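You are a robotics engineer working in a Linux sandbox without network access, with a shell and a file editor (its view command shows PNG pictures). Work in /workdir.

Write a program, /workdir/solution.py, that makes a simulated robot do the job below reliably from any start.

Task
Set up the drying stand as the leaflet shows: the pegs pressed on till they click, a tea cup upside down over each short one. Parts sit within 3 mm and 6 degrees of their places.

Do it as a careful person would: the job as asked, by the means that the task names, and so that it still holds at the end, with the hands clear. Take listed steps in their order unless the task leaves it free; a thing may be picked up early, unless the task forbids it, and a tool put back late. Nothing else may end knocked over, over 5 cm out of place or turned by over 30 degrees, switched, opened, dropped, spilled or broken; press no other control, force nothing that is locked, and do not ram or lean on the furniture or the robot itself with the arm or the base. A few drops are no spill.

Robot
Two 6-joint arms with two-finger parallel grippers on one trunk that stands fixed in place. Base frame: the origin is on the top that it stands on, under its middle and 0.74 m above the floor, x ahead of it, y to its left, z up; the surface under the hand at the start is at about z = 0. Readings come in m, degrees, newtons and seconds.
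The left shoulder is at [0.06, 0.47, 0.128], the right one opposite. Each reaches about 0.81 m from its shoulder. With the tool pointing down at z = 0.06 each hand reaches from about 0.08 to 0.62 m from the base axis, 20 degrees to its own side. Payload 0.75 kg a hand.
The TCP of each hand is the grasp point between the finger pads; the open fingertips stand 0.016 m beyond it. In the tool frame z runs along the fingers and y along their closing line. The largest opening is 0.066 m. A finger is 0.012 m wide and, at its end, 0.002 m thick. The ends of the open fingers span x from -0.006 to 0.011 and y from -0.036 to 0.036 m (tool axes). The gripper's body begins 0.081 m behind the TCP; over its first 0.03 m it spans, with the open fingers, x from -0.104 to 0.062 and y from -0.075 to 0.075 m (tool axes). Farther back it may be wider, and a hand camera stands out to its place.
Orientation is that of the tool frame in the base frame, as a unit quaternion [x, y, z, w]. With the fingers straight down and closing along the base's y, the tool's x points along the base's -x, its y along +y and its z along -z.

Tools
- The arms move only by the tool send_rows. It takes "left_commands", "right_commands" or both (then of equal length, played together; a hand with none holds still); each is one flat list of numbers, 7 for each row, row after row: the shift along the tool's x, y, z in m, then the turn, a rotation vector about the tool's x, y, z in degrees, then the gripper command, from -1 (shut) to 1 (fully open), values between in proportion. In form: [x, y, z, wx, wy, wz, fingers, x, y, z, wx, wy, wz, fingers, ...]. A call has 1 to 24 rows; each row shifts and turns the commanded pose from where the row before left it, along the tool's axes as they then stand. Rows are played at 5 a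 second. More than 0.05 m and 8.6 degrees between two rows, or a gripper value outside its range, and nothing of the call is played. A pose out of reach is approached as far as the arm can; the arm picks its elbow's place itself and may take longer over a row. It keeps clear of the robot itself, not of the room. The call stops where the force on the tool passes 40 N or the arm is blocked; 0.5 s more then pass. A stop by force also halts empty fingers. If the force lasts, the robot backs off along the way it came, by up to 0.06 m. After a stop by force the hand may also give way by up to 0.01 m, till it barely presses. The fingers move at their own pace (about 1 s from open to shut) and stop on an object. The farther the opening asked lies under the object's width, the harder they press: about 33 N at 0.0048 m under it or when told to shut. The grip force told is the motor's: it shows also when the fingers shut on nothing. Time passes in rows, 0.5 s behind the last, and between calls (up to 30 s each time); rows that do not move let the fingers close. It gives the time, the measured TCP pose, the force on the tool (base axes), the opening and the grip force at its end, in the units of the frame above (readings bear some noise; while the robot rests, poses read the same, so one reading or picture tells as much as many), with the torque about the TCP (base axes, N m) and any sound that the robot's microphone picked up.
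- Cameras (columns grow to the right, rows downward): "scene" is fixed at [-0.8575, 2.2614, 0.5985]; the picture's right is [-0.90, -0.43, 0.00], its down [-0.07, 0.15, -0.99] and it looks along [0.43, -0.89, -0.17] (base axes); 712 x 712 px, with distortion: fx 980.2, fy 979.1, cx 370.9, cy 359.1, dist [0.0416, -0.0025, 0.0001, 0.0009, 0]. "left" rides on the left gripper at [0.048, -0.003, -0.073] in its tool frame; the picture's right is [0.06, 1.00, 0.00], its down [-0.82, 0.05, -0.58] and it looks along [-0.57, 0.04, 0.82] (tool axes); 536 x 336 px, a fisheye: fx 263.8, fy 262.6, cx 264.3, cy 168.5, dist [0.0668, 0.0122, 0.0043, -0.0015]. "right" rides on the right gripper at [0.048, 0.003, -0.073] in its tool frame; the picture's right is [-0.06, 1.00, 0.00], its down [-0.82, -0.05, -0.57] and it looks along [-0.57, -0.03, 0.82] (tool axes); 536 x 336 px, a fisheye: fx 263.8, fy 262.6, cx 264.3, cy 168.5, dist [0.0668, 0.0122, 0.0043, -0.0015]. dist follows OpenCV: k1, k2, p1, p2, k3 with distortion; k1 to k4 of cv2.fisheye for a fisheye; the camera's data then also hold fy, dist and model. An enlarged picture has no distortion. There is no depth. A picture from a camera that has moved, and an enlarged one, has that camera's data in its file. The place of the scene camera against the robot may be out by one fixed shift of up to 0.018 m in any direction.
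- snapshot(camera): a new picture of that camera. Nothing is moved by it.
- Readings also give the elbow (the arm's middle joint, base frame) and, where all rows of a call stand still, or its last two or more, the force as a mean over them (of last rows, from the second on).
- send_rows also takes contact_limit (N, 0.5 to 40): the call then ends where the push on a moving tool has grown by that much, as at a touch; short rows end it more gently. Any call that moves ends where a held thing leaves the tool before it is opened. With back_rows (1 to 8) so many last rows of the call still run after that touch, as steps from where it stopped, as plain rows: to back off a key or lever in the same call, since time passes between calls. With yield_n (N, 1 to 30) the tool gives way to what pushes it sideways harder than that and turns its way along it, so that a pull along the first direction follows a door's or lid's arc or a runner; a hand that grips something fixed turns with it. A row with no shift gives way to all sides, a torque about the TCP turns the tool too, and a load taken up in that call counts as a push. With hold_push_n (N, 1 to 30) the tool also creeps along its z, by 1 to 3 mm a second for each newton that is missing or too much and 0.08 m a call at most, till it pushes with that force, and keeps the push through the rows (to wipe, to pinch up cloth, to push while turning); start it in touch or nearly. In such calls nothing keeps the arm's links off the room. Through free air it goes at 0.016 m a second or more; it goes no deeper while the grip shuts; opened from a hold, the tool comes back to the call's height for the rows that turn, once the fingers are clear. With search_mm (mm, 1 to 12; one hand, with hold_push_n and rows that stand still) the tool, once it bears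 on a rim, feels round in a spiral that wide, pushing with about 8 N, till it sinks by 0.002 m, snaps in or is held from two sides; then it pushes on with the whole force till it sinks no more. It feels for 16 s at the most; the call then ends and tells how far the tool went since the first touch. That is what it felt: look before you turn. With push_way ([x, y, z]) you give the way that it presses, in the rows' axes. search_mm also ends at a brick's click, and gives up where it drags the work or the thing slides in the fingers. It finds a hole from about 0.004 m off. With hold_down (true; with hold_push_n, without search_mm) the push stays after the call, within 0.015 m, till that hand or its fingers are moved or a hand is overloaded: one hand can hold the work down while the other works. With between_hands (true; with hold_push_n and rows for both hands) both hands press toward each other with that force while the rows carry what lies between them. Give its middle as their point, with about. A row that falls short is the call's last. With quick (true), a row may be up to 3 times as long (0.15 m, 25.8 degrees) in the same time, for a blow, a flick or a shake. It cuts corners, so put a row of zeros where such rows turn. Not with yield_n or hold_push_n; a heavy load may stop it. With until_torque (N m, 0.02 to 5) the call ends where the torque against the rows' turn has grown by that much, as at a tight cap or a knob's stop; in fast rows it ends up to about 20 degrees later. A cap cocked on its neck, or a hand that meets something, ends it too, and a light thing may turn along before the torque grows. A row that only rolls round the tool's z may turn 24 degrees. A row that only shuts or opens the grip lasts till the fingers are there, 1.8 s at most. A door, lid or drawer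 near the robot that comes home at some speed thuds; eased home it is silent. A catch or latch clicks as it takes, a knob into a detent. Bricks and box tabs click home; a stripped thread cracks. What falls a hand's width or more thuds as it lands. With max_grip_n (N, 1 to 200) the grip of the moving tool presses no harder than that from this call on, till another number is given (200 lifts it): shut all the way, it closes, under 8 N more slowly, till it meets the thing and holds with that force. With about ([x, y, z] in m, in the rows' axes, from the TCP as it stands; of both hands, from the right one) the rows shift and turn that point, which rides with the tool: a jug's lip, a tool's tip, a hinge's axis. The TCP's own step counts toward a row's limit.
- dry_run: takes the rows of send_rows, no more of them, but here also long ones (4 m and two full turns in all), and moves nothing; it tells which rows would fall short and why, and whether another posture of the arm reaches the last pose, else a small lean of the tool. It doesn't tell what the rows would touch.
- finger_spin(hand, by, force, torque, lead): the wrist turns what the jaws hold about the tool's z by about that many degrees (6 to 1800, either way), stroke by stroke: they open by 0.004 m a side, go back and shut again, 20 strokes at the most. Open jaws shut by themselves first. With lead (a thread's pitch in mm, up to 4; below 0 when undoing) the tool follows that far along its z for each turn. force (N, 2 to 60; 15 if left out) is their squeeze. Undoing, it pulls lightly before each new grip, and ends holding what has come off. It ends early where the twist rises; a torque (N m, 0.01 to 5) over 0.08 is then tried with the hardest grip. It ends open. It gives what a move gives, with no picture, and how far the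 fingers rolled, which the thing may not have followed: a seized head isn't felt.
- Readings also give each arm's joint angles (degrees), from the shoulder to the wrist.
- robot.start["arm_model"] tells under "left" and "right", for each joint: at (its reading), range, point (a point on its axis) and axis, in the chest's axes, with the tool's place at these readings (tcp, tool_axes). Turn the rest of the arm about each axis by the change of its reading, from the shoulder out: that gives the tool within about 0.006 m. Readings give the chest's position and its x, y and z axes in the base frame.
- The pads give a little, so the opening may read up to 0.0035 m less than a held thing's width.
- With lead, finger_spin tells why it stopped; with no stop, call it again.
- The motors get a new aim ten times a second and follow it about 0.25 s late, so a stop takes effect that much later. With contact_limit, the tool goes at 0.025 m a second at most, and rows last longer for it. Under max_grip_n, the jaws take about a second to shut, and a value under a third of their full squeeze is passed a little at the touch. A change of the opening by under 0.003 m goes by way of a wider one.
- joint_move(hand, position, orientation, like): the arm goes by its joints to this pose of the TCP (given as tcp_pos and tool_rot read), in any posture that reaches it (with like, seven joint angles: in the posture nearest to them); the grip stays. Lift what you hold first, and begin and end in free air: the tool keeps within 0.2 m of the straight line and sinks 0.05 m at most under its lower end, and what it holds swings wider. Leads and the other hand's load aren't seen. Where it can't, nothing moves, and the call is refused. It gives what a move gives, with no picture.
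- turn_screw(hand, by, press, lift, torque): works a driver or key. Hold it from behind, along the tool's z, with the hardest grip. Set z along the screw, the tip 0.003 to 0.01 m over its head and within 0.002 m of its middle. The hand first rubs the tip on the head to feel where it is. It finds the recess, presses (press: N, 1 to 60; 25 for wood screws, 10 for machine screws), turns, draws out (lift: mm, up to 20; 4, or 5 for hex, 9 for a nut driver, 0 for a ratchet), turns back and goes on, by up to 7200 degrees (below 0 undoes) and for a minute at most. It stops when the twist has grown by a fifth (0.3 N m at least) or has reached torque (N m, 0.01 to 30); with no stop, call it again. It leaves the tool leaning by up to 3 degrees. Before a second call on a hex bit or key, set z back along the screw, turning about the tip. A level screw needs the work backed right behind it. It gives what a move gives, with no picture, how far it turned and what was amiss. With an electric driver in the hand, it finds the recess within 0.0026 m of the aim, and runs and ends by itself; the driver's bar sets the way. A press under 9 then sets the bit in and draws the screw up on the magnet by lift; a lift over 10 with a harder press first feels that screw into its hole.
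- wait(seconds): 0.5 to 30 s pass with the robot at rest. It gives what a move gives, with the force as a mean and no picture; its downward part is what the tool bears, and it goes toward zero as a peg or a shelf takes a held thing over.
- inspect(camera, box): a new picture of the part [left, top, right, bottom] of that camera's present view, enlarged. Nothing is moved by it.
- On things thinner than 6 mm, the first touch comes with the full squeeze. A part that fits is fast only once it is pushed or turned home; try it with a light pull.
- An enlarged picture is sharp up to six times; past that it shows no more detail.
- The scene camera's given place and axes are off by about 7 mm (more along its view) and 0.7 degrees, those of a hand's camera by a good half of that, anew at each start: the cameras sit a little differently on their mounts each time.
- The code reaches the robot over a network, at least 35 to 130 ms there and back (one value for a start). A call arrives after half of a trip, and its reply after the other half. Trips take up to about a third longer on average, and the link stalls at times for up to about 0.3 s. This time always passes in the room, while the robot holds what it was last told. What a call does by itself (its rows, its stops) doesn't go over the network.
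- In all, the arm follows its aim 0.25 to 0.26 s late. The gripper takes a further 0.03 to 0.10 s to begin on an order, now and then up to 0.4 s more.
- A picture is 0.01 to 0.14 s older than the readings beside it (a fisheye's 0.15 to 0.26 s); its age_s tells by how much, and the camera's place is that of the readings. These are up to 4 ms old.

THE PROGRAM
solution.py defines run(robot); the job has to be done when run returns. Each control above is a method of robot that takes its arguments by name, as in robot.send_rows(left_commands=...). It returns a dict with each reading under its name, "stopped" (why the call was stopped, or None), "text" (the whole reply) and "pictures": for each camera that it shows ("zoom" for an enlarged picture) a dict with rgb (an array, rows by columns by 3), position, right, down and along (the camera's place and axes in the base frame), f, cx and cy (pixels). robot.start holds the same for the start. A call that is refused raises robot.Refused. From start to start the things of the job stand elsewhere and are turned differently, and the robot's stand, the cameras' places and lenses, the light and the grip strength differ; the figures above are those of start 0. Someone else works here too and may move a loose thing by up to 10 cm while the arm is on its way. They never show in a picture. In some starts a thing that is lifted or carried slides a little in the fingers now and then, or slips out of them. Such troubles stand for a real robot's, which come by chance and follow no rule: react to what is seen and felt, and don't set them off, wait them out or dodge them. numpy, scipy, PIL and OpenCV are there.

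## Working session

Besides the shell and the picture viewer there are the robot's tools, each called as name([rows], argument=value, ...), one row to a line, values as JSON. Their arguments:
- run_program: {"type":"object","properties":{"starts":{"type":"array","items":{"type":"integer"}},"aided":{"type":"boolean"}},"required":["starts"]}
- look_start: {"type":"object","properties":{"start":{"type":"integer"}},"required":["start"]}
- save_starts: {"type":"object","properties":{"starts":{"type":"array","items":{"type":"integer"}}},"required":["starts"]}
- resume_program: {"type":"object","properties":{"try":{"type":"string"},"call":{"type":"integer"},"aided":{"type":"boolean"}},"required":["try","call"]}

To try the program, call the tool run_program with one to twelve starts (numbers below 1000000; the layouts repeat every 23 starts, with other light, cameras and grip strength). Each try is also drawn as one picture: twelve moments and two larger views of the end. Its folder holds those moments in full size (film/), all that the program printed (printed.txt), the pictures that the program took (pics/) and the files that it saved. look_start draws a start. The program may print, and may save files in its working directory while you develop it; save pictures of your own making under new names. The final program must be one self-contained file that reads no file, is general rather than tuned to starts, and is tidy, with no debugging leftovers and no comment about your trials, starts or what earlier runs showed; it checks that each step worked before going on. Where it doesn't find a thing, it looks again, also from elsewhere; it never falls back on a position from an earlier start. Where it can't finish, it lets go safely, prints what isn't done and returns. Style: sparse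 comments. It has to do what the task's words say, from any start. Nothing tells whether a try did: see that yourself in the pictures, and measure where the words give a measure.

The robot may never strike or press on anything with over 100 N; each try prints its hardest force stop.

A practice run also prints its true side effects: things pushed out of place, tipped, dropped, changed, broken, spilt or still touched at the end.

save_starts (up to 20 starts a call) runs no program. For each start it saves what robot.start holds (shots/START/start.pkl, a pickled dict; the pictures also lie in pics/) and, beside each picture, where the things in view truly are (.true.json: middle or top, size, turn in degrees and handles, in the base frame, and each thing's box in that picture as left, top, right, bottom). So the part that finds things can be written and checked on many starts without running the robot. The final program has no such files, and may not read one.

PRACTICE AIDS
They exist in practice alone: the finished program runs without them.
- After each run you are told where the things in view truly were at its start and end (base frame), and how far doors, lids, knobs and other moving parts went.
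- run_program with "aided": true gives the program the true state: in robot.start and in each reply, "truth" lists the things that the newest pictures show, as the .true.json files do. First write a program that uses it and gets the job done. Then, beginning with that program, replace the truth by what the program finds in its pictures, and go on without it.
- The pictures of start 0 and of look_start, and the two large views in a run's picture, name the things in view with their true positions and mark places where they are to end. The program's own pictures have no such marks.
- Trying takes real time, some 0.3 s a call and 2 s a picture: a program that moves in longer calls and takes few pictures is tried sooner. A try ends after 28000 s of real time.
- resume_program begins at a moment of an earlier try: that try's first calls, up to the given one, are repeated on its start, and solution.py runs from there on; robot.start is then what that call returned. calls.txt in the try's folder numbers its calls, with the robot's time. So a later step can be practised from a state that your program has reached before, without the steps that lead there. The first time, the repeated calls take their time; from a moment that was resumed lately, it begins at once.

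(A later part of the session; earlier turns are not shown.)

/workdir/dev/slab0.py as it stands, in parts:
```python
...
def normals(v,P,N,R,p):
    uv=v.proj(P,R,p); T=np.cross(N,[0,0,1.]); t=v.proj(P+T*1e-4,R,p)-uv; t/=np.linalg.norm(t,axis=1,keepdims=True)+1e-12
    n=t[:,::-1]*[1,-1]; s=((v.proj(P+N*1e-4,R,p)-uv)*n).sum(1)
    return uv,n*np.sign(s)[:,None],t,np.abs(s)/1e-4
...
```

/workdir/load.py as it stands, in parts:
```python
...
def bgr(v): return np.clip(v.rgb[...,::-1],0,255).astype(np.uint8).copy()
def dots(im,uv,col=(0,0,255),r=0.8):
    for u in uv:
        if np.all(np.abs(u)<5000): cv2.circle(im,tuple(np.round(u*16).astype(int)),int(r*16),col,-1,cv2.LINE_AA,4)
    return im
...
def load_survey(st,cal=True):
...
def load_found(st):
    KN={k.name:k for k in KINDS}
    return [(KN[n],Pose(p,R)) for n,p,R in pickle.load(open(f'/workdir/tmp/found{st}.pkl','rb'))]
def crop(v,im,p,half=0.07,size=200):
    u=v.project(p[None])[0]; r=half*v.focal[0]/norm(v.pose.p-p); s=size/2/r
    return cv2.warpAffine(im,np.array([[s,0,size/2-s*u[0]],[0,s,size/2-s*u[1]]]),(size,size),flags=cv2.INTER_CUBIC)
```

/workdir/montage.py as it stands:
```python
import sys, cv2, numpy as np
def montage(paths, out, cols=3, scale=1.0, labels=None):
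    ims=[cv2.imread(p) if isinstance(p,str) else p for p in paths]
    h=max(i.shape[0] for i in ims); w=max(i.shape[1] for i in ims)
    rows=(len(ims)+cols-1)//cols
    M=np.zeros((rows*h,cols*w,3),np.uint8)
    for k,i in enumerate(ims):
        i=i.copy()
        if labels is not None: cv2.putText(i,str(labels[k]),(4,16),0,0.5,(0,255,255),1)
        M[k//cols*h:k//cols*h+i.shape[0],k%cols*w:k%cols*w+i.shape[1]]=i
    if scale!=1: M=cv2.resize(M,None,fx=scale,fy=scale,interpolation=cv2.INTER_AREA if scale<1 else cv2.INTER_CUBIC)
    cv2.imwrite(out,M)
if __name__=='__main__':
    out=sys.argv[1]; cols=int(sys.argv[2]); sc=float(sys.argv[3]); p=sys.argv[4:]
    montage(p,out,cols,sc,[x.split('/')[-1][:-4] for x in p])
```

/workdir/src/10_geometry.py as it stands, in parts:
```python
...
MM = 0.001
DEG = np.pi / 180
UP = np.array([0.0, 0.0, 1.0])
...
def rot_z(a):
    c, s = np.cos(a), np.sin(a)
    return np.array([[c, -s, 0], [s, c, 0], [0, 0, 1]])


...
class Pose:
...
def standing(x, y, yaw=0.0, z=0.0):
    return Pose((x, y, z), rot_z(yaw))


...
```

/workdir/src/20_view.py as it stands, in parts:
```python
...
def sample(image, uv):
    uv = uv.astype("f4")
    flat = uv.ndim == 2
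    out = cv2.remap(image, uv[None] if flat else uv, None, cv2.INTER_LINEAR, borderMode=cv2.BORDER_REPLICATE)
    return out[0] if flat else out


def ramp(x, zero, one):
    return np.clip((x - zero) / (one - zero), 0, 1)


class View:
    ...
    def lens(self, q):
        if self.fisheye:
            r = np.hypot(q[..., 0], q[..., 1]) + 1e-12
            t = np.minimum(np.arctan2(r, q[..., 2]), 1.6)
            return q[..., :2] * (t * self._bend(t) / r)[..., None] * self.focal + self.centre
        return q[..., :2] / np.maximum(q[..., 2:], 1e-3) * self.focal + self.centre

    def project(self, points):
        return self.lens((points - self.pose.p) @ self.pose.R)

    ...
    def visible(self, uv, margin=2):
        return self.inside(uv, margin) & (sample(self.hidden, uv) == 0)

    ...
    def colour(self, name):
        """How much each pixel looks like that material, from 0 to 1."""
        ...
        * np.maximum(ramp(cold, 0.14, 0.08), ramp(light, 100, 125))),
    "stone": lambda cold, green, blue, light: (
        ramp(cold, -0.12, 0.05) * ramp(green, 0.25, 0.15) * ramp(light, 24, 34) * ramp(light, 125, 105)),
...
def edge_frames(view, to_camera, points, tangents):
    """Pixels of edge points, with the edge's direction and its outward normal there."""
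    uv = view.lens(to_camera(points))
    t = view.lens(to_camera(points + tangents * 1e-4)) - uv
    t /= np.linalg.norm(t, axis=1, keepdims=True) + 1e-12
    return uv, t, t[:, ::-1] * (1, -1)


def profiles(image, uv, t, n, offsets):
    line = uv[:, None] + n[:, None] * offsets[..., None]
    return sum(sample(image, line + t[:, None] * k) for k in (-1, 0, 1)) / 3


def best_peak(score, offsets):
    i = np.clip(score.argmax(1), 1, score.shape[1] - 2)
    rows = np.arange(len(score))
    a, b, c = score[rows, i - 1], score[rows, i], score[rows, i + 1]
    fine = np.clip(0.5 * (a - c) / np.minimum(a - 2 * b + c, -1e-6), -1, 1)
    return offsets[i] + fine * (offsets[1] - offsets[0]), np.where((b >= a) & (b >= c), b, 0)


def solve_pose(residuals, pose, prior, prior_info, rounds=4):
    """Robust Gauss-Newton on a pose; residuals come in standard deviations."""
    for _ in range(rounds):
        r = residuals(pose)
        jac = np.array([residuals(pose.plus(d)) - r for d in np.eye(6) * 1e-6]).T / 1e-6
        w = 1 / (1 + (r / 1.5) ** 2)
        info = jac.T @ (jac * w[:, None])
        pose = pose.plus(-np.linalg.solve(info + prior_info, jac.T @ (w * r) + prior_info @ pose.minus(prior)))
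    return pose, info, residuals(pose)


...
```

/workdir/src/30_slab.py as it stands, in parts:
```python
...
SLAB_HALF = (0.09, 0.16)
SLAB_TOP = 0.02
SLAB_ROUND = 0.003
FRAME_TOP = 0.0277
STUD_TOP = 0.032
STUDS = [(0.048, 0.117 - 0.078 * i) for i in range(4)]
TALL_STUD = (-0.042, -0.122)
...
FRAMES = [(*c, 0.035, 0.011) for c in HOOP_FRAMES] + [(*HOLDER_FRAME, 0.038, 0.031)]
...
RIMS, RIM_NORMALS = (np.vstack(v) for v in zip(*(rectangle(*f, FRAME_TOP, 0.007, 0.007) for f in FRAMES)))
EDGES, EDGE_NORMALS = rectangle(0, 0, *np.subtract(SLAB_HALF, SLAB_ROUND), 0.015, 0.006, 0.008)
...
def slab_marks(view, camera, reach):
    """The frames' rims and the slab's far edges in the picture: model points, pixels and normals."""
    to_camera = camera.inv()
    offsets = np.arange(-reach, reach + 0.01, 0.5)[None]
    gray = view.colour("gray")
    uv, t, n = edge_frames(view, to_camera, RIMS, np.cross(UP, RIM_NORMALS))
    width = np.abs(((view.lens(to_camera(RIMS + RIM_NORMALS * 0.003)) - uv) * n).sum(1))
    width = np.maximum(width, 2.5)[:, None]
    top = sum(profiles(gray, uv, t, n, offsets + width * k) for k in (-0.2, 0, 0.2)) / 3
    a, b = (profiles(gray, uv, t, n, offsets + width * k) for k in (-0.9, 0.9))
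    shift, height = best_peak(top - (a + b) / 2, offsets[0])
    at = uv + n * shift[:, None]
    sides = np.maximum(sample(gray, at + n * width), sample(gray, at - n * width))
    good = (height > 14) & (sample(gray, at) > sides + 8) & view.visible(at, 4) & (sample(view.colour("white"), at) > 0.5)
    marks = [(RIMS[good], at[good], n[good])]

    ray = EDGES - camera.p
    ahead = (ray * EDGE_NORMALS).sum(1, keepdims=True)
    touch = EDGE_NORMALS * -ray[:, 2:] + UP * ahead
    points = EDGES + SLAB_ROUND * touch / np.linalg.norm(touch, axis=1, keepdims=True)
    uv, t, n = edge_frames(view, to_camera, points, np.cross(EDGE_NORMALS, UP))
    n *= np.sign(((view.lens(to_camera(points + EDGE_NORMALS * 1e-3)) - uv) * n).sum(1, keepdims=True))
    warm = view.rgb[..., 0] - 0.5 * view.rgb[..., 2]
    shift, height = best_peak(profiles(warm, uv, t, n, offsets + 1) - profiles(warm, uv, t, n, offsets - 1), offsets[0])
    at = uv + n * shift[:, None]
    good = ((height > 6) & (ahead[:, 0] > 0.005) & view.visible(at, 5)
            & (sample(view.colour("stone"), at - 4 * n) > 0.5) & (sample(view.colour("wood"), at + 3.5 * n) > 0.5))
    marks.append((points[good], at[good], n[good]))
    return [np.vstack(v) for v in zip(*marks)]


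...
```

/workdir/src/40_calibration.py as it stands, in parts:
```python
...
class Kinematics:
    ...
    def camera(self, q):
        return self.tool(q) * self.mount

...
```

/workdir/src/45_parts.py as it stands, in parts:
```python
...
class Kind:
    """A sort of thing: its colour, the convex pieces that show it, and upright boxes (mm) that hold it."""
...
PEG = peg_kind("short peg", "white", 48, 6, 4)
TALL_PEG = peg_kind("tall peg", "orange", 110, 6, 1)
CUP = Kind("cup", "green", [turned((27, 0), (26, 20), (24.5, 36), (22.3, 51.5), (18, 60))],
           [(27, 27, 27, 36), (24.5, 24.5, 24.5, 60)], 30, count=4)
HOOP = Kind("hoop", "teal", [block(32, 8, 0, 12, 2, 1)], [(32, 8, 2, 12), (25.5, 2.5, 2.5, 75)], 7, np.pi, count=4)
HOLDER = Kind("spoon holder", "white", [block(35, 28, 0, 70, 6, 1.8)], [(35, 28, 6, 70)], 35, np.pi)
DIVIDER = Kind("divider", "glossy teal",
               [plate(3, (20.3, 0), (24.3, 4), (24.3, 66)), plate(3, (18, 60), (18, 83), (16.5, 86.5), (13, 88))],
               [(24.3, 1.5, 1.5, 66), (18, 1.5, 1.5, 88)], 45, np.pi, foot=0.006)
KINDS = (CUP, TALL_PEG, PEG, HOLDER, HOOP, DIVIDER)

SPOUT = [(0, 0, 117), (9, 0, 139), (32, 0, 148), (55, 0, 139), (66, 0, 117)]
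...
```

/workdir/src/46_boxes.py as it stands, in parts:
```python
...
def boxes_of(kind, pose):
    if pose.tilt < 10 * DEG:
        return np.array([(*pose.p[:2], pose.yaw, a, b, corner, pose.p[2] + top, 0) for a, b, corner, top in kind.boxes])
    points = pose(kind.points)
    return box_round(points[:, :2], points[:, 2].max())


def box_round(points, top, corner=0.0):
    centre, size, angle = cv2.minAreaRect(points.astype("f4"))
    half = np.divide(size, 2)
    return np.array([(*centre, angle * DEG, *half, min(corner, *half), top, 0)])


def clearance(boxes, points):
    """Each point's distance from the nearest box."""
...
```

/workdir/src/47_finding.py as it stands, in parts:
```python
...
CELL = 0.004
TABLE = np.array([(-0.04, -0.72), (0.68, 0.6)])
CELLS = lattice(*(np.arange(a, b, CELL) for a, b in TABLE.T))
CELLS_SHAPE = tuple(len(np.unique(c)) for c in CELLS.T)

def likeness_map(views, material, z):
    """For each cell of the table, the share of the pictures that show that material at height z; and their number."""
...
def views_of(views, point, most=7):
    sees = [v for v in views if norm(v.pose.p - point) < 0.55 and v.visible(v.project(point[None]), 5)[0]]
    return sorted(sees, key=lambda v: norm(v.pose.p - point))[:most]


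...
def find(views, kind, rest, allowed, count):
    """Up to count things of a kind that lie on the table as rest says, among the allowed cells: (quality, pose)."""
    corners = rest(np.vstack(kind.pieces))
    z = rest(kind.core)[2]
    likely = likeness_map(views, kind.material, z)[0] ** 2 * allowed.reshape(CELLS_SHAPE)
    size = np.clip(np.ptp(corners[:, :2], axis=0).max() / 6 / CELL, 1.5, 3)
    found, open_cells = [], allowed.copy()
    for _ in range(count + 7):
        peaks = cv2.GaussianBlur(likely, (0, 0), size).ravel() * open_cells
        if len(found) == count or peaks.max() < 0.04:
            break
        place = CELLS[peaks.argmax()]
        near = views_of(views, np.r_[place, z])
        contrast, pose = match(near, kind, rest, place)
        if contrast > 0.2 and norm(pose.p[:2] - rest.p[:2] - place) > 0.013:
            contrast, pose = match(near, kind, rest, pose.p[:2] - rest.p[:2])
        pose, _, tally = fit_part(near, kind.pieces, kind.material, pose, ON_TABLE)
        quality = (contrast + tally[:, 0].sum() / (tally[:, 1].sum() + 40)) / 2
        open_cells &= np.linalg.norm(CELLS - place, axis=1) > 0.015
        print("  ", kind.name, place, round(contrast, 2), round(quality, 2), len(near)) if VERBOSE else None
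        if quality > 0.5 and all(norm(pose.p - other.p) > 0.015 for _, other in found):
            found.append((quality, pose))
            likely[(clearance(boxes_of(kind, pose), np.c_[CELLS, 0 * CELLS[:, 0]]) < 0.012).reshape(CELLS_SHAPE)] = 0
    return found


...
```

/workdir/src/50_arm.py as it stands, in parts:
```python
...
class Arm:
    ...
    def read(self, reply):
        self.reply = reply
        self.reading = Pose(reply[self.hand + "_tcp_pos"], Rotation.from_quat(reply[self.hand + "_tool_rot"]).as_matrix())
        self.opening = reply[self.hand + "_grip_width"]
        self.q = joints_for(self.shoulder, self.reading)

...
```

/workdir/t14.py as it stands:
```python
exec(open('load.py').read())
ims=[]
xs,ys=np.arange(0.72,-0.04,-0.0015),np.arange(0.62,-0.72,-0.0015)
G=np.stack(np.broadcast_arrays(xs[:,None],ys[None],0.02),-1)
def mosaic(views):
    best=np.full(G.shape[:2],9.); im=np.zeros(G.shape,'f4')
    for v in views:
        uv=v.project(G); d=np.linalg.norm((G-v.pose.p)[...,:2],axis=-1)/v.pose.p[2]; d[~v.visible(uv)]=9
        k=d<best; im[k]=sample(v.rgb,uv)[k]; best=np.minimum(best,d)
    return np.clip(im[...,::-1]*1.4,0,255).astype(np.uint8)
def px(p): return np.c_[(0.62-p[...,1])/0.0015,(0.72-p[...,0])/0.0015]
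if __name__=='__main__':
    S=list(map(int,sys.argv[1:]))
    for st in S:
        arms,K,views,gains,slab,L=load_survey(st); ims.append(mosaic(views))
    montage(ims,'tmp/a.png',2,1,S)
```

View /workdir/tmp/a.png

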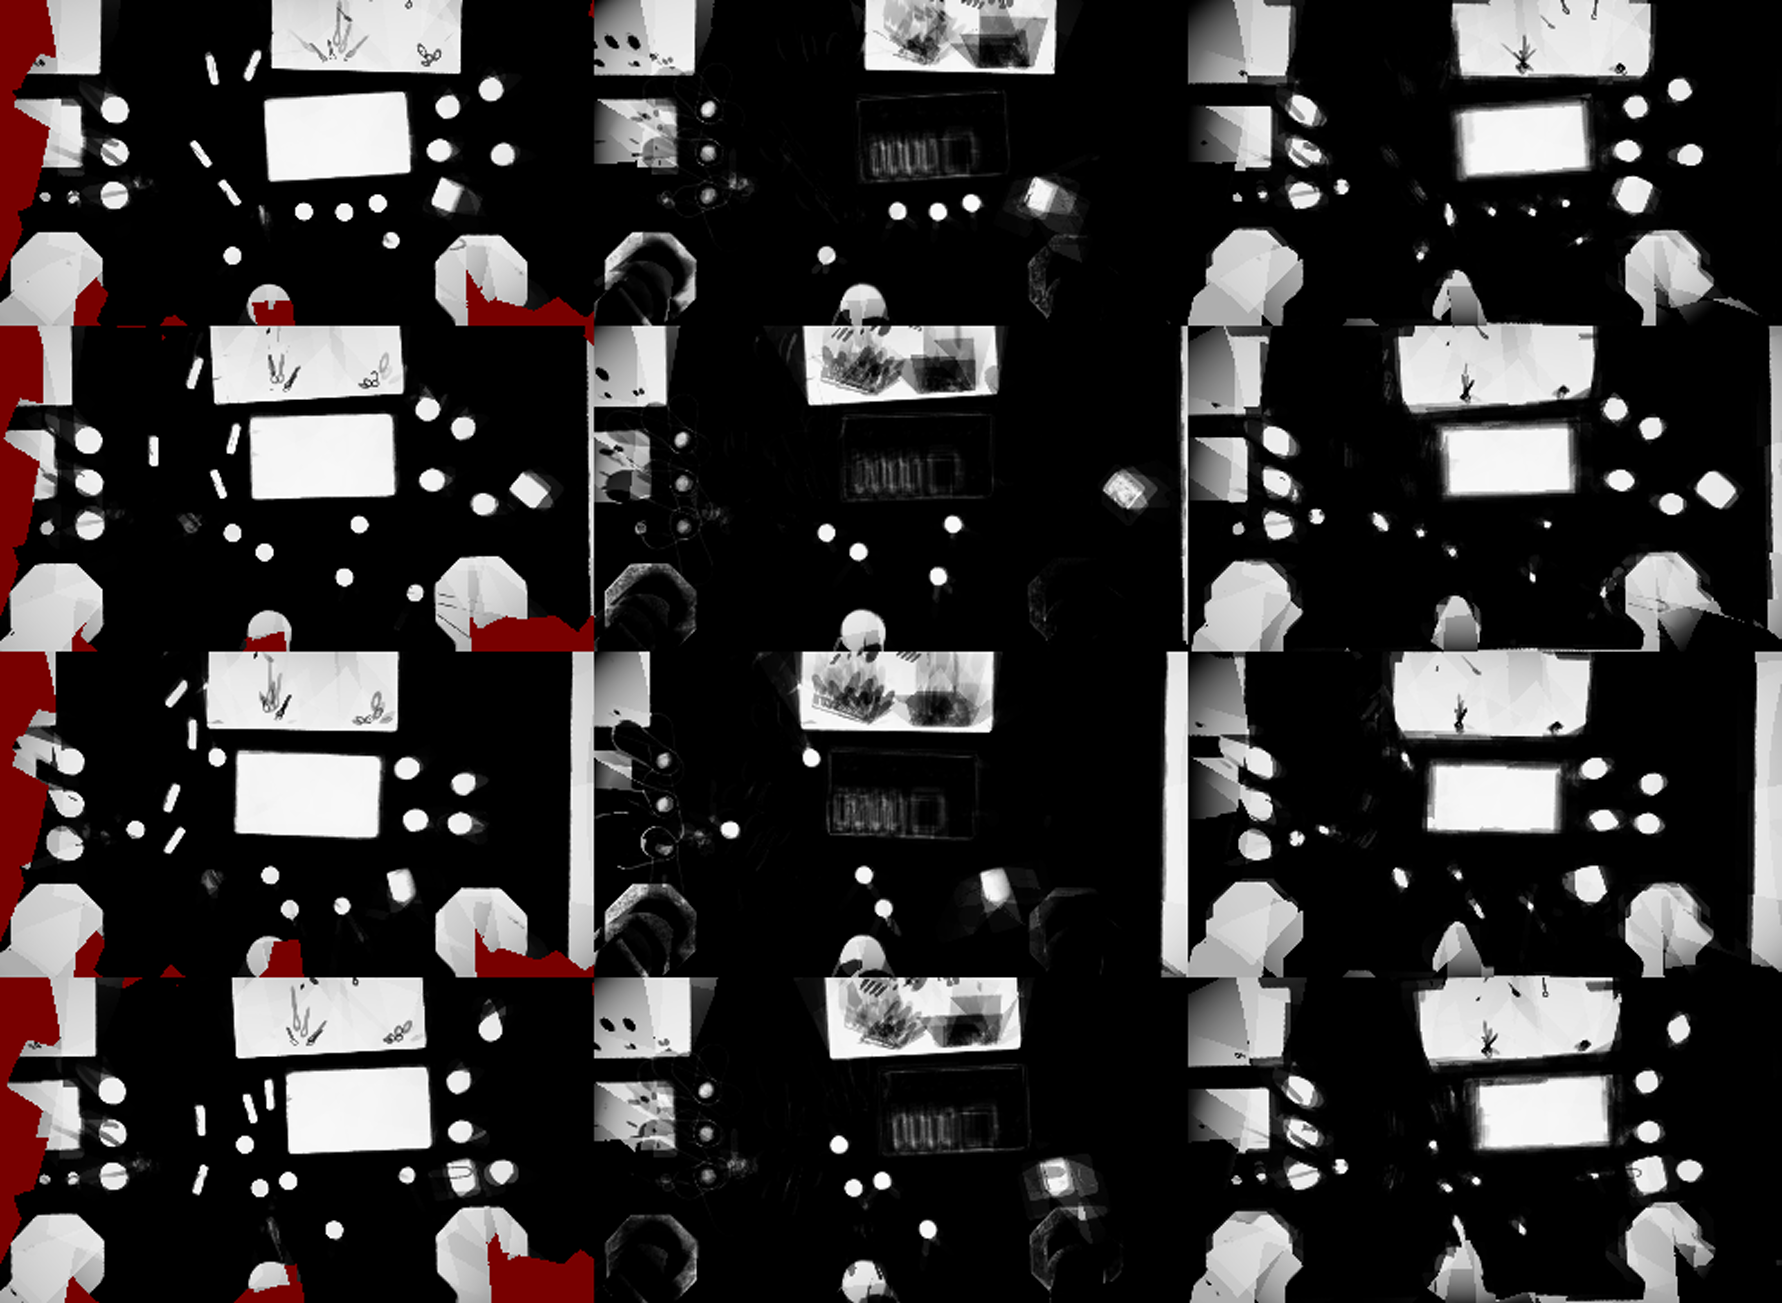

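```bash
cd /workdir; export OMP_NUM_THREADS=1 OPENBLAS_NUM_THREADS=1; cat > t25.py <<'E'
exec(open('load.py').read())
ims=[]
for st,p in ((1,(0.32,-0.575)),(13,(0.24,-0.43)),(12,(0.165,-0.295))):
    arms,K,views,gains,slab,L=load_survey(st); p=np.r_[p,0.035]
    for v in views_of(views,p,6):
        ims.append(crop(v,np.clip(bgr(v)*1.3,0,255).astype(np.uint8),p,0.08,260))
    ims+=[ims[0]*0]*(-len(ims)%6)
montage(ims,'tmp/a.png',6,1)
E
python t25.py
```

```text
(no output)
```

View /workdir/tmp/a.png

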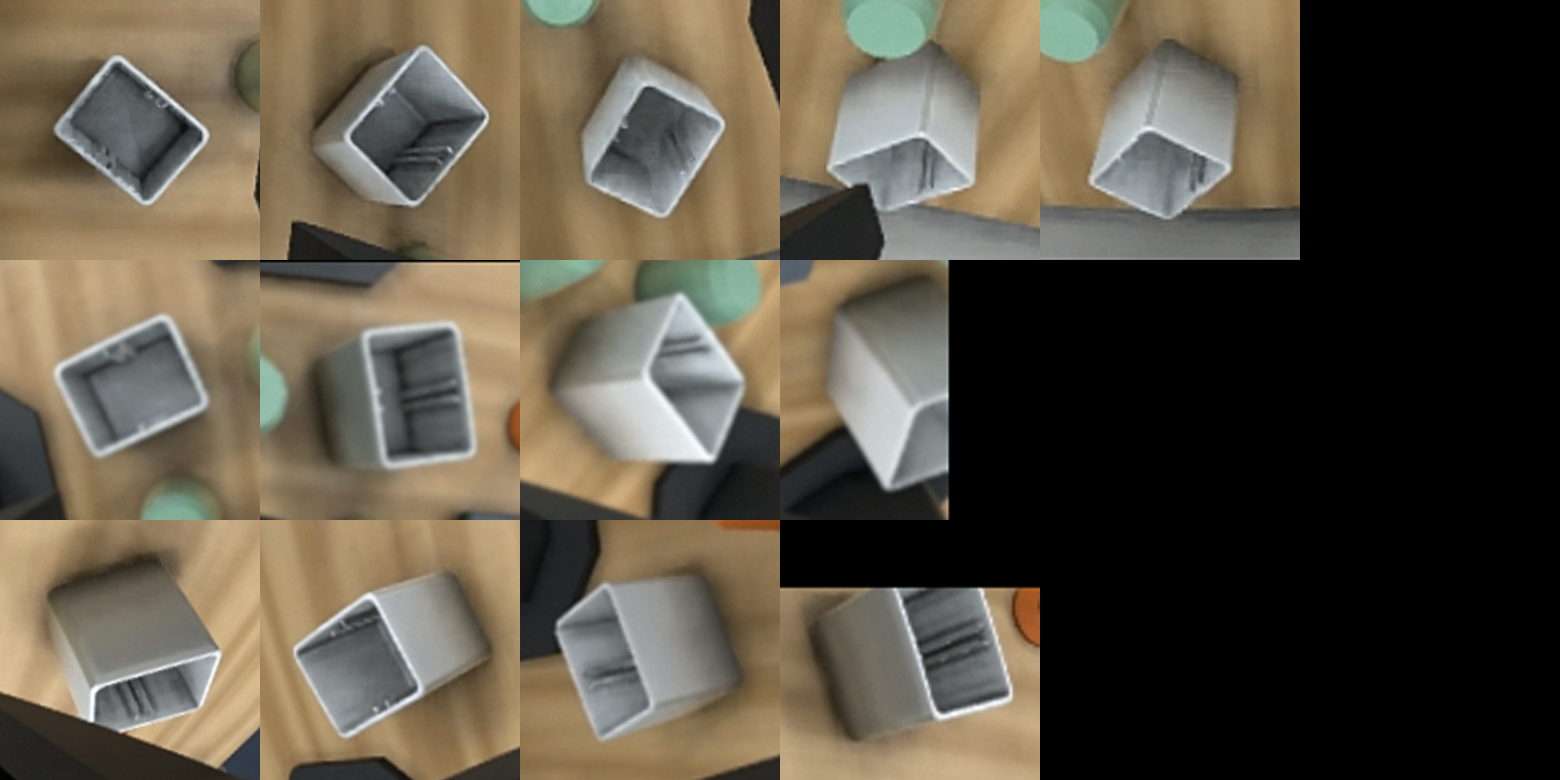

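```bash
cd /workdir; export OMP_NUM_THREADS=1 OPENBLAS_NUM_THREADS=1; cat > t25.py <<'E'
exec(open('load.py').read())
ims=[]
for st in (12,1):
    arms,K,views,gains,slab,L=load_survey(st)
    for i in (9,10,11):
        v=views[i]; im=np.clip(bgr(v)*1.3,0,255).astype(np.uint8)
        for y,c in ((-0.67,(0,0,255)),(-0.72,(0,255,0)),(-0.8,(255,0,0))): dots(im,v.project(np.array([(x,y,0) for x in np.arange(-0.1,0.75,0.02)])),c,1)
        ims.append(im)
montage(ims,'tmp/a.png',3,1)
E
python t25.py
```

```text
(no output)
```

View /workdir/tmp/a.png

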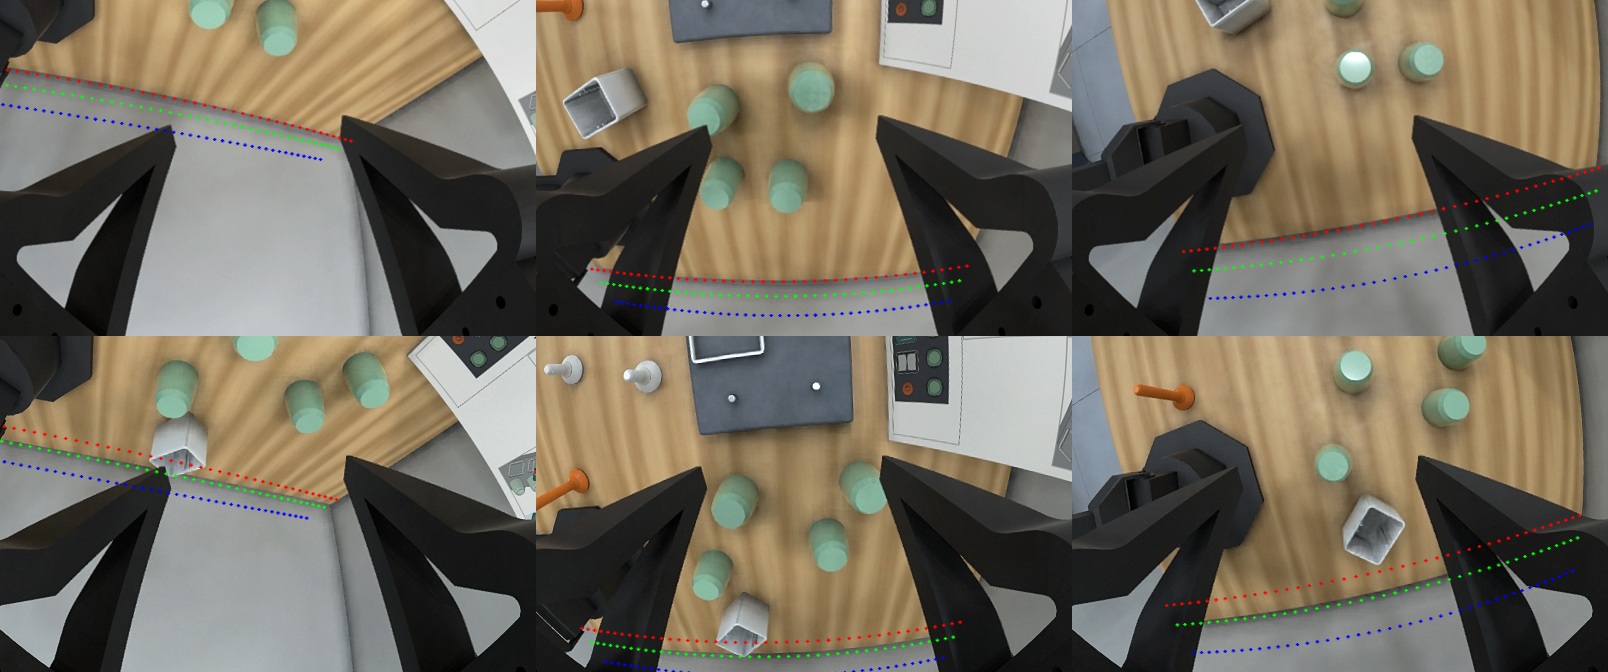

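```bash
cd /workdir; export OMP_NUM_THREADS=1 OPENBLAS_NUM_THREADS=1
python - <<'E'
import re
s=open('src/20_view.py').read()
s=s.replace('''    "stone": lambda''','''    "pale": lambda cold, green, blue, light: (
        ramp(cold, -0.42, -0.24) * ramp(green, 0.13, 0.07) * ramp(light, 30, 45)
        * np.maximum(ramp(cold, 0.16, 0.1), ramp(light, 100, 125))),
    "stone": lambda''')
s=s.replace('''def solve_pose(''','''def rim_marks(view, to_camera, points, normals, reach):
    """Where thin white rims show in a picture: model points, pixels and normals."""
    offsets = np.arange(-reach, reach + 0.01, 0.5)[None]
    gray = view.colour("gray")
    uv, t, n = edge_frames(view, to_camera, points, np.cross(UP, normals))
    width = np.abs(((view.lens(to_camera(points + normals * 0.003)) - uv) * n).sum(1))
    width = np.maximum(width, 2.5)[:, None]
    top = sum(profiles(gray, uv, t, n, offsets + width * k) for k in (-0.2, 0, 0.2)) / 3
    a, b = (profiles(gray, uv, t, n, offsets + width * k) for k in (-0.9, 0.9))
    shift, height = best_peak(top - (a + b) / 2, offsets[0])
    at = uv + n * shift[:, None]
    sides = np.maximum(sample(gray, at + n * width), sample(gray, at - n * width))
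    good = (height > 14) & (sample(gray, at) > sides + 8) & view.visible(at, 4) & (sample(view.colour("white"), at) > 0.5)
    return points[good], at[good], n[good]


def solve_pose(''')
open('src/20_view.py','w').write(s)
s=open('src/30_slab.py').read()
a=s.index('    gray = view.colour("gray")\n    uv, t, n = edge_frames(view, to_camera, RIMS'); b=s.index('    ray = EDGES - camera.p')
s=s[:a]+s[b:]
s=s.replace('''    marks.append((points[good], at[good], n[good]))
    return [np.vstack(v) for v in zip(*marks)]''','''    rims = rim_marks(view, to_camera, RIMS, RIM_NORMALS, reach)
    return [np.vstack(v) for v in zip(rims, (points[good], at[good], n[good]))]''')
open('src/30_slab.py','w').write(s)
s=open('src/45_parts.py').read()
s=s.replace('Kind("spoon holder", "white"','Kind("spoon holder", "pale"')
s=s.replace('KINDS = (CUP, TALL_PEG, PEG, HOLDER, HOOP, DIVIDER)','KINDS = (CUP, TALL_PEG, HOOP, DIVIDER, PEG, HOLDER)')
open('src/45_parts.py','w').write(s)
s=open('src/47_finding.py').read()
s=s.replace('TABLE = np.array([(-0.04, -0.72), (0.68, 0.6)])','TABLE = np.array([(-0.04, -0.8), (0.8, 0.6)])')
s=s.replace('''CELLS_SHAPE =''','''FLOOR = np.c_[CELLS, np.zeros(len(CELLS))]
CELLS_SHAPE =''')
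s=s.replace('np.c_[CELLS, 0 * CELLS[:, 0]]','FLOOR')
open('src/47_finding.py','w').write(s)
E
cat > src/48_room.py <<'E'


# ------------------------------------------------------------------- the room

ROBOT_BOXES = np.array([(0.05, side * 0.47, 0, 0.11, 0.1, 0.09, 0.03, 0) for side in (1, -1)]
                       + [(0.06, side * 0.47, 0, 0.065, 0.065, 0.06, 0.17, 0) for side in (1, -1)]
                       + [(0, 0, 0, 0.058, 0.058, 0.058, 0.045, 0), (-0.015, 0, 0, 0.055, 0.04, 0.035, 0.7, 0)])
LEAFLET_DEPTH, LEAFLET_HEIGHT = 0.146, 0.265
FOREIGN_HEIGHT = 0.115


def slab_boxes(slab):
    local = ([(0, 0, *SLAB_HALF, SLAB_ROUND, SLAB_TOP)] + [(x, y, a + 0.0015, b + 0.0015, 0.002, FRAME_TOP) for x, y, a, b in FRAMES]
             + [(*stud, 0.005, 0.005, 0.005, STUD_TOP) for stud in STUDS + [TALL_STUD]])
    return np.array([(*slab((x, y, 0))[:2], slab.yaw, *rest, 0) for x, y, *rest in local])


def patches(mask):
    count, labels = cv2.connectedComponents(mask.astype(np.uint8))
    return [CELLS[labels.ravel() == i] for i in range(1, count)]


def within(boxes, margin):
    return np.any([clearance([box], FLOOR) < margin for box in boxes], 0)


def leaflet_boxes(cells):
    """A leaflet that leans back from the front edge of its footprint."""
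    ys = np.unique(cells[:, 1])
    front = np.array([cells[cells[:, 1] == y, 0].min() for y in ys]) - CELL / 2
    part = np.abs(front - np.median(front)) < 0.025
    part[:3] = part[-3:] = False
    yaw = -np.arctan(np.polyfit(ys[part], front[part], 1)[0]) if part.sum() > 25 else 0.0
    turned_cells = cells @ rot_z(yaw)[:2, :2]
    edge = np.median((np.c_[front, ys] @ rot_z(yaw)[:2, :2])[:, 0])
    middle, half = turned_cells[:, 1].min() + np.ptp(turned_cells[:, 1]) / 2, np.ptp(turned_cells[:, 1]) / 2 + CELL
    d, h = LEAFLET_DEPTH / 2, LEAFLET_HEIGHT
    return [(*(rot_z(yaw) @ (edge + x, middle, 0))[:2], yaw, d, half, 0, top, slope)
            for x, top, slope in ((d, h / 2, h / LEAFLET_DEPTH), (3 * d, h, 0))]


def find_room(views, slab):
    """Boxes for the walls, the leaflets, the slab and the robot; and which other cells of the table are taken."""
    share, weight = likeness_map(views, "other", 0.003)
    taken = share * (weight + 0.1) / (weight + 1e-6) > 0.85
    bare = (weight > 0.3) & ~taken
    xs, ys = (np.unique(c) for c in CELLS.T)
    back = xs[bare[:, (ys > -0.6) & (ys < 0.35)].mean(1) > 0.1].max()
    right = ys[bare[(xs > 0.15) & (xs < 0.65)].mean(0) > 0.2].min()
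    boxes = [(back + 0.2, 0, 0, 0.2, 2, 0, 2, 0), (0, right - 0.2, 0, 2, 0.2, 0, 2, 0), *ROBOT_BOXES, *slab_boxes(slab)]
    taken &= ~within(boxes, 0.008).reshape(CELLS_SHAPE)
    gapless = cv2.morphologyEx(taken.astype(np.uint8), cv2.MORPH_CLOSE, np.ones((3, 3)))
    for cells in patches(cv2.morphologyEx(gapless, cv2.MORPH_OPEN, np.ones((23, 23)), borderValue=0)):
        if cells[:, 0].max() > back - 0.1 and len(np.unique(cells[:, 1])) > 20:
            boxes += leaflet_boxes(cells)
        else:
            boxes += list(box_round(cells, FOREIGN_HEIGHT))
    return np.array(boxes), taken.ravel() & ~within(boxes, 0.008)


def find_tap(views, allowed):
    """Boxes for the chrome tap, whose sides mirror the table: only its dome and its spout stand out."""
    likely = (likeness_map(views, "other", 0.032)[0] * allowed.reshape(CELLS_SHAPE)) ** 2
    peaks = cv2.GaussianBlur(likely, (0, 0), 1.5).ravel()
    if peaks.max() < 0.4:
        return np.zeros((0, 8))
    place = CELLS[peaks.argmax()]
    near = views_of(views, np.r_[place, 0.1])
    curve = np.vstack([np.linspace(a, b, 6) for a, b in zip(SPOUT, SPOUT[1:])]) * MM

    def shown(yaw):
        uv = [view.project(standing(*place, yaw)(curve)) for view in near]
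        return sum((sample(view.colour("other"), u) * view.visible(u)).sum() for view, u in zip(near, uv))
    yaw = max(np.arange(-30, 31, 5) * DEG, key=shown)
    return np.array([(*place, yaw, 0.02, 0.02, 0.02, 0.04, 0),
                     (*standing(*place, yaw)((0.033, 0, 0))[:2], yaw, 0.043, 0.01, 0.01, 0.156, 0)])
E
cat > t21.py <<'E'
exec(open('t14.py').read().split("if __name__")[0])
cv2.setNumThreads(1)
VERBOSE=len(sys.argv)==2
def draw_boxes(im,boxes,col):
    for x,y,yaw,a,b,c,top,sl in boxes:
        P=standing(x,y,yaw)(np.array([(a,b,0),(a,-b,0),(-a,-b,0),(-a,b,0)]))
        cv2.polylines(im,[np.round(px(P)*8).astype(np.int32)],True,col,1,cv2.LINE_AA,3)
for st in map(int,sys.argv[1:]):
    arms,K,views,gains,slab,L=load_survey(st); t=time.process_time(); found=[]; o=''
    room,taken=find_room(views,slab)
    ok=~within(room,0.01)&(CELLS[:,1]<0.42)&(CELLS[:,0]>0)
    B=[]
    for kind in KINDS:
        F=find(views,kind,Pose((0,0,kind.foot)),ok,kind.count)
        for q,pose in F: found.append((kind.name,pose.p,pose.R)); B+=list(boxes_of(kind,pose)); ok&=~within(boxes_of(kind,pose),0.005)
        o+=' %s %d %.2f'%(kind.name[:5],len(F),min([f[0] for f in F]+[9]))
    taken&=~within(B,0.012)
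    foreign=[box_round(c,FOREIGN_HEIGHT,0.02)[0] for c in patches(taken.reshape(CELLS_SHAPE)) if len(c)>15]
    tap=find_tap(views,ok&~within(B+foreign,0.012))
    print(st,'%.0fs'%(time.process_time()-t),o,'walls %.3f %.3f'%(room[0,0]-.2,room[1,1]+.2),len(foreign),tap[:1,:3],flush=True); pickle.dump(found,open(f'tmp/found{st}.pkl','wb'))
    pickle.dump(np.vstack([room,*foreign,tap]),open(f'tmp/room{st}.pkl','wb'))
    im=mosaic(views); draw_boxes(im,room,(255,0,0)); draw_boxes(im,B,(0,0,255)); draw_boxes(im,foreign,(255,0,255)); draw_boxes(im,tap,(0,255,0)); cv2.imwrite(f'tmp/m{st}.png',im)
E
(python t21.py 0 1 2 3 4 5 6 7 8 9 10 11 > tmp/o1 2>&1 & python t21.py 12 13 14 15 16 17 18 19 20 21 22 > tmp/o2 2>&1; wait); cat tmp/o1 tmp/o2
```

```text
0 6s  cup 4 0.85 tall  1 0.92 hoop 4 0.84 divid 1 0.79 short 4 0.80 spoon 1 0.80 walls 0.736 -0.768 8 [[0.27 0.26 0.52]]
1 9s  cup 4 0.85 tall  1 0.87 hoop 4 0.77 divid 1 0.81 short 4 0.92 spoon 1 0.84 walls 0.744 -0.708 8 [[0.26 0.31 0.52]]
2 10s  cup 4 0.86 tall  1 0.93 hoop 4 0.72 divid 1 0.81 short 2 0.90 spoon 1 0.80 walls 0.736 -0.712 9 [[0.26 0.31 0.44]]
3 9s  cup 4 0.84 tall  1 0.92 hoop 4 0.79 divid 1 0.81 short 4 0.92 spoon 1 0.76 walls 0.740 -0.664 6 [[0.26 0.36 0.44]]
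4 11s  cup 4 0.83 tall  1 0.90 hoop 4 0.77 divid 1 0.79 short 4 0.87 spoon 1 0.88 walls 0.688 -0.720 10 [[0.22 0.31 0.  ]]
5 11s  cup 4 0.83 tall  1 0.88 hoop 4 0.76 divid 1 0.83 short 4 0.86 spoon 1 0.86 walls 0.748 -0.760 9 [[0.27 0.26 0.44]]
6 9s  cup 4 0.86 tall  1 0.90 hoop 4 0.81 divid 1 0.78 short 3 0.90 spoon 1 0.85 walls 0.736 -0.668 5 [[0.26 0.36 0.  ]]
7 6s  cup 4 0.85 tall  1 0.91 hoop 4 0.71 divid 1 0.79 short 4 0.90 spoon 1 0.79 walls 0.736 -0.764 9 [[0.26 0.26 0.44]]
8 6s  cup 4 0.81 tall  1 0.87 hoop 4 0.79 divid 1 0.80 short 4 0.91 spoon 1 0.78 walls 0.744 -0.664 10 [[0.26 0.36 0.  ]]
9 9s  cup 4 0.81 tall  1 0.93 hoop 4 0.81 divid 1 0.85 short 4 0.88 spoon 1 0.91 walls 0.740 -0.668 9 [[ 0.26  0.36 -0.09]]
10 8s  cup 4 0.84 tall  1 0.93 hoop 4 0.76 divid 1 0.80 short 4 0.87 spoon 1 0.83 walls 0.732 -0.764 7 [[0.26 0.26 0.09]]
11 6s  cup 4 0.82 tall  1 0.90 hoop 4 0.81 divid 1 0.80 short 4 0.88 spoon 1 0.82 walls 0.728 -0.764 8 [[0.26 0.26 0.44]]
12 6s  cup 4 0.86 tall  1 0.93 hoop 4 0.74 divid 1 0.79 short 4 0.81 spoon 1 0.77 walls 0.736 -0.668 5 [[0.26 0.36 0.  ]]
13 9s  cup 4 0.74 tall  1 0.90 hoop 4 0.75 divid 1 0.79 short 4 0.89 spoon 1 0.71 walls 0.744 -0.760 10 [[0.26 0.26 0.44]]
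14 9s  cup 4 0.86 tall  1 0.91 hoop 4 0.76 divid 1 0.81 short 4 0.91 spoon 1 0.80 walls 0.736 -0.800 11 [[0.26 0.21 0.09]]
15 7s  cup 4 0.85 tall  1 0.95 hoop 4 0.74 divid 1 0.75 short 4 0.85 spoon 1 0.69 walls 0.736 -0.664 7 [[ 0.26  0.36 -0.09]]
16 7s  cup 4 0.86 tall  1 0.90 hoop 4 0.79 divid 1 0.86 short 4 0.89 spoon 1 0.88 walls 0.748 -0.760 12 [[0.27 0.26 0.09]]
17 6s  cup 4 0.82 tall  1 0.94 hoop 4 0.76 divid 1 0.85 short 4 0.90 spoon 1 0.72 walls 0.744 -0.664 10 [[0.27 0.36 0.  ]]
18 7s  cup 4 0.80 tall  1 0.93 hoop 4 0.79 divid 1 0.80 short 4 0.86 spoon 1 0.64 walls 0.740 -0.712 9 [[0.26 0.31 0.26]]
19 8s  cup 4 0.78 tall  1 0.94 hoop 4 0.71 divid 1 0.74 short 4 0.85 spoon 1 0.80 walls 0.736 -0.668 6 [[0.26 0.36 0.  ]]
20 8s  cup 4 0.84 tall  1 0.85 hoop 4 0.81 divid 1 0.83 short 4 0.91 spoon 1 0.85 walls 0.740 -0.764 10 [[0.26 0.26 0.09]]
21 7s  cup 4 0.83 tall  1 0.90 hoop 4 0.76 divid 1 0.79 short 4 0.91 spoon 1 0.80 walls 0.732 -0.764 7 [[0.26 0.26 0.17]]
22 7s  cup 4 0.85 tall  1 0.91 hoop 4 0.84 divid 1 0.79 short 4 0.91 spoon 1 0.81 walls 0.740 -0.716 9 [[0.27 0.31 0.35]]
```

```bash
cd /workdir; python montage.py tmp/a.png 2 1 tmp/m2.png tmp/m6.png tmp/m4.png tmp/m16.png; python t21.py 2 | grep short;  python t21.py 6 | grep short
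```

```text
   short peg [ 0.18 -0.35] 0.19 0.2 7
   short peg [0.28 0.1 ] 0.94 0.93 7
   short peg [ 0.2  -0.35] 0.2 0.2 7
   short peg [ 0.19 -0.37] 0.15 0.17 6
   short peg [0.18 0.01] 0.9 0.9 6
   short peg [ 0.2  -0.36] 0.18 0.2 6
   short peg [ 0.17 -0.36] 0.14 0.12 6
   short peg [ 0.2  -0.38] 0.16 0.17 6
   short peg [ 0.18 -0.38] 0.13 0.12 6
   short peg [ 0.19 -0.34] 0.2 0.2 7
   short peg [ 0.17 -0.35] 0.13 0.13 7
2 10s  cup 4 0.86 tall  1 0.93 hoop 4 0.72 divid 1 0.81 short 2 0.90 spoon 1 0.80 walls 0.736 -0.712 9 [[0.26 0.31 0.44]]
   short peg [ 0.17 -0.08] 0.95 0.94 7
   short peg [ 0.18 -0.16] 0.91 0.91 7
   short peg [ 0.38 -0.48] 0.23 0.22 6
   short peg [ 0.35 -0.47] 0.3 0.29 5
   short peg [ 0.36 -0.48] 0.29 0.29 5
   short peg [ 0.14 -0.24] 0.9 0.9 5
   short peg [ 0.37 -0.5 ] 0.07 0.07 5
   short peg [ 0.36 -0.5 ] 0.16 0.11 4
   short peg [ 0.37 -0.46] 0.31 0.3 5
   short peg [ 0.34 -0.48] 0.3 0.29 4
   short peg [ 0.37 -0.51] 0.13 0.09 4
6 9s  cup 4 0.86 tall  1 0.90 hoop 4 0.81 divid 1 0.78 short 3 0.90 spoon 1 0.85 walls 0.736 -0.668 5 [[0.26 0.36 0.  ]]
```

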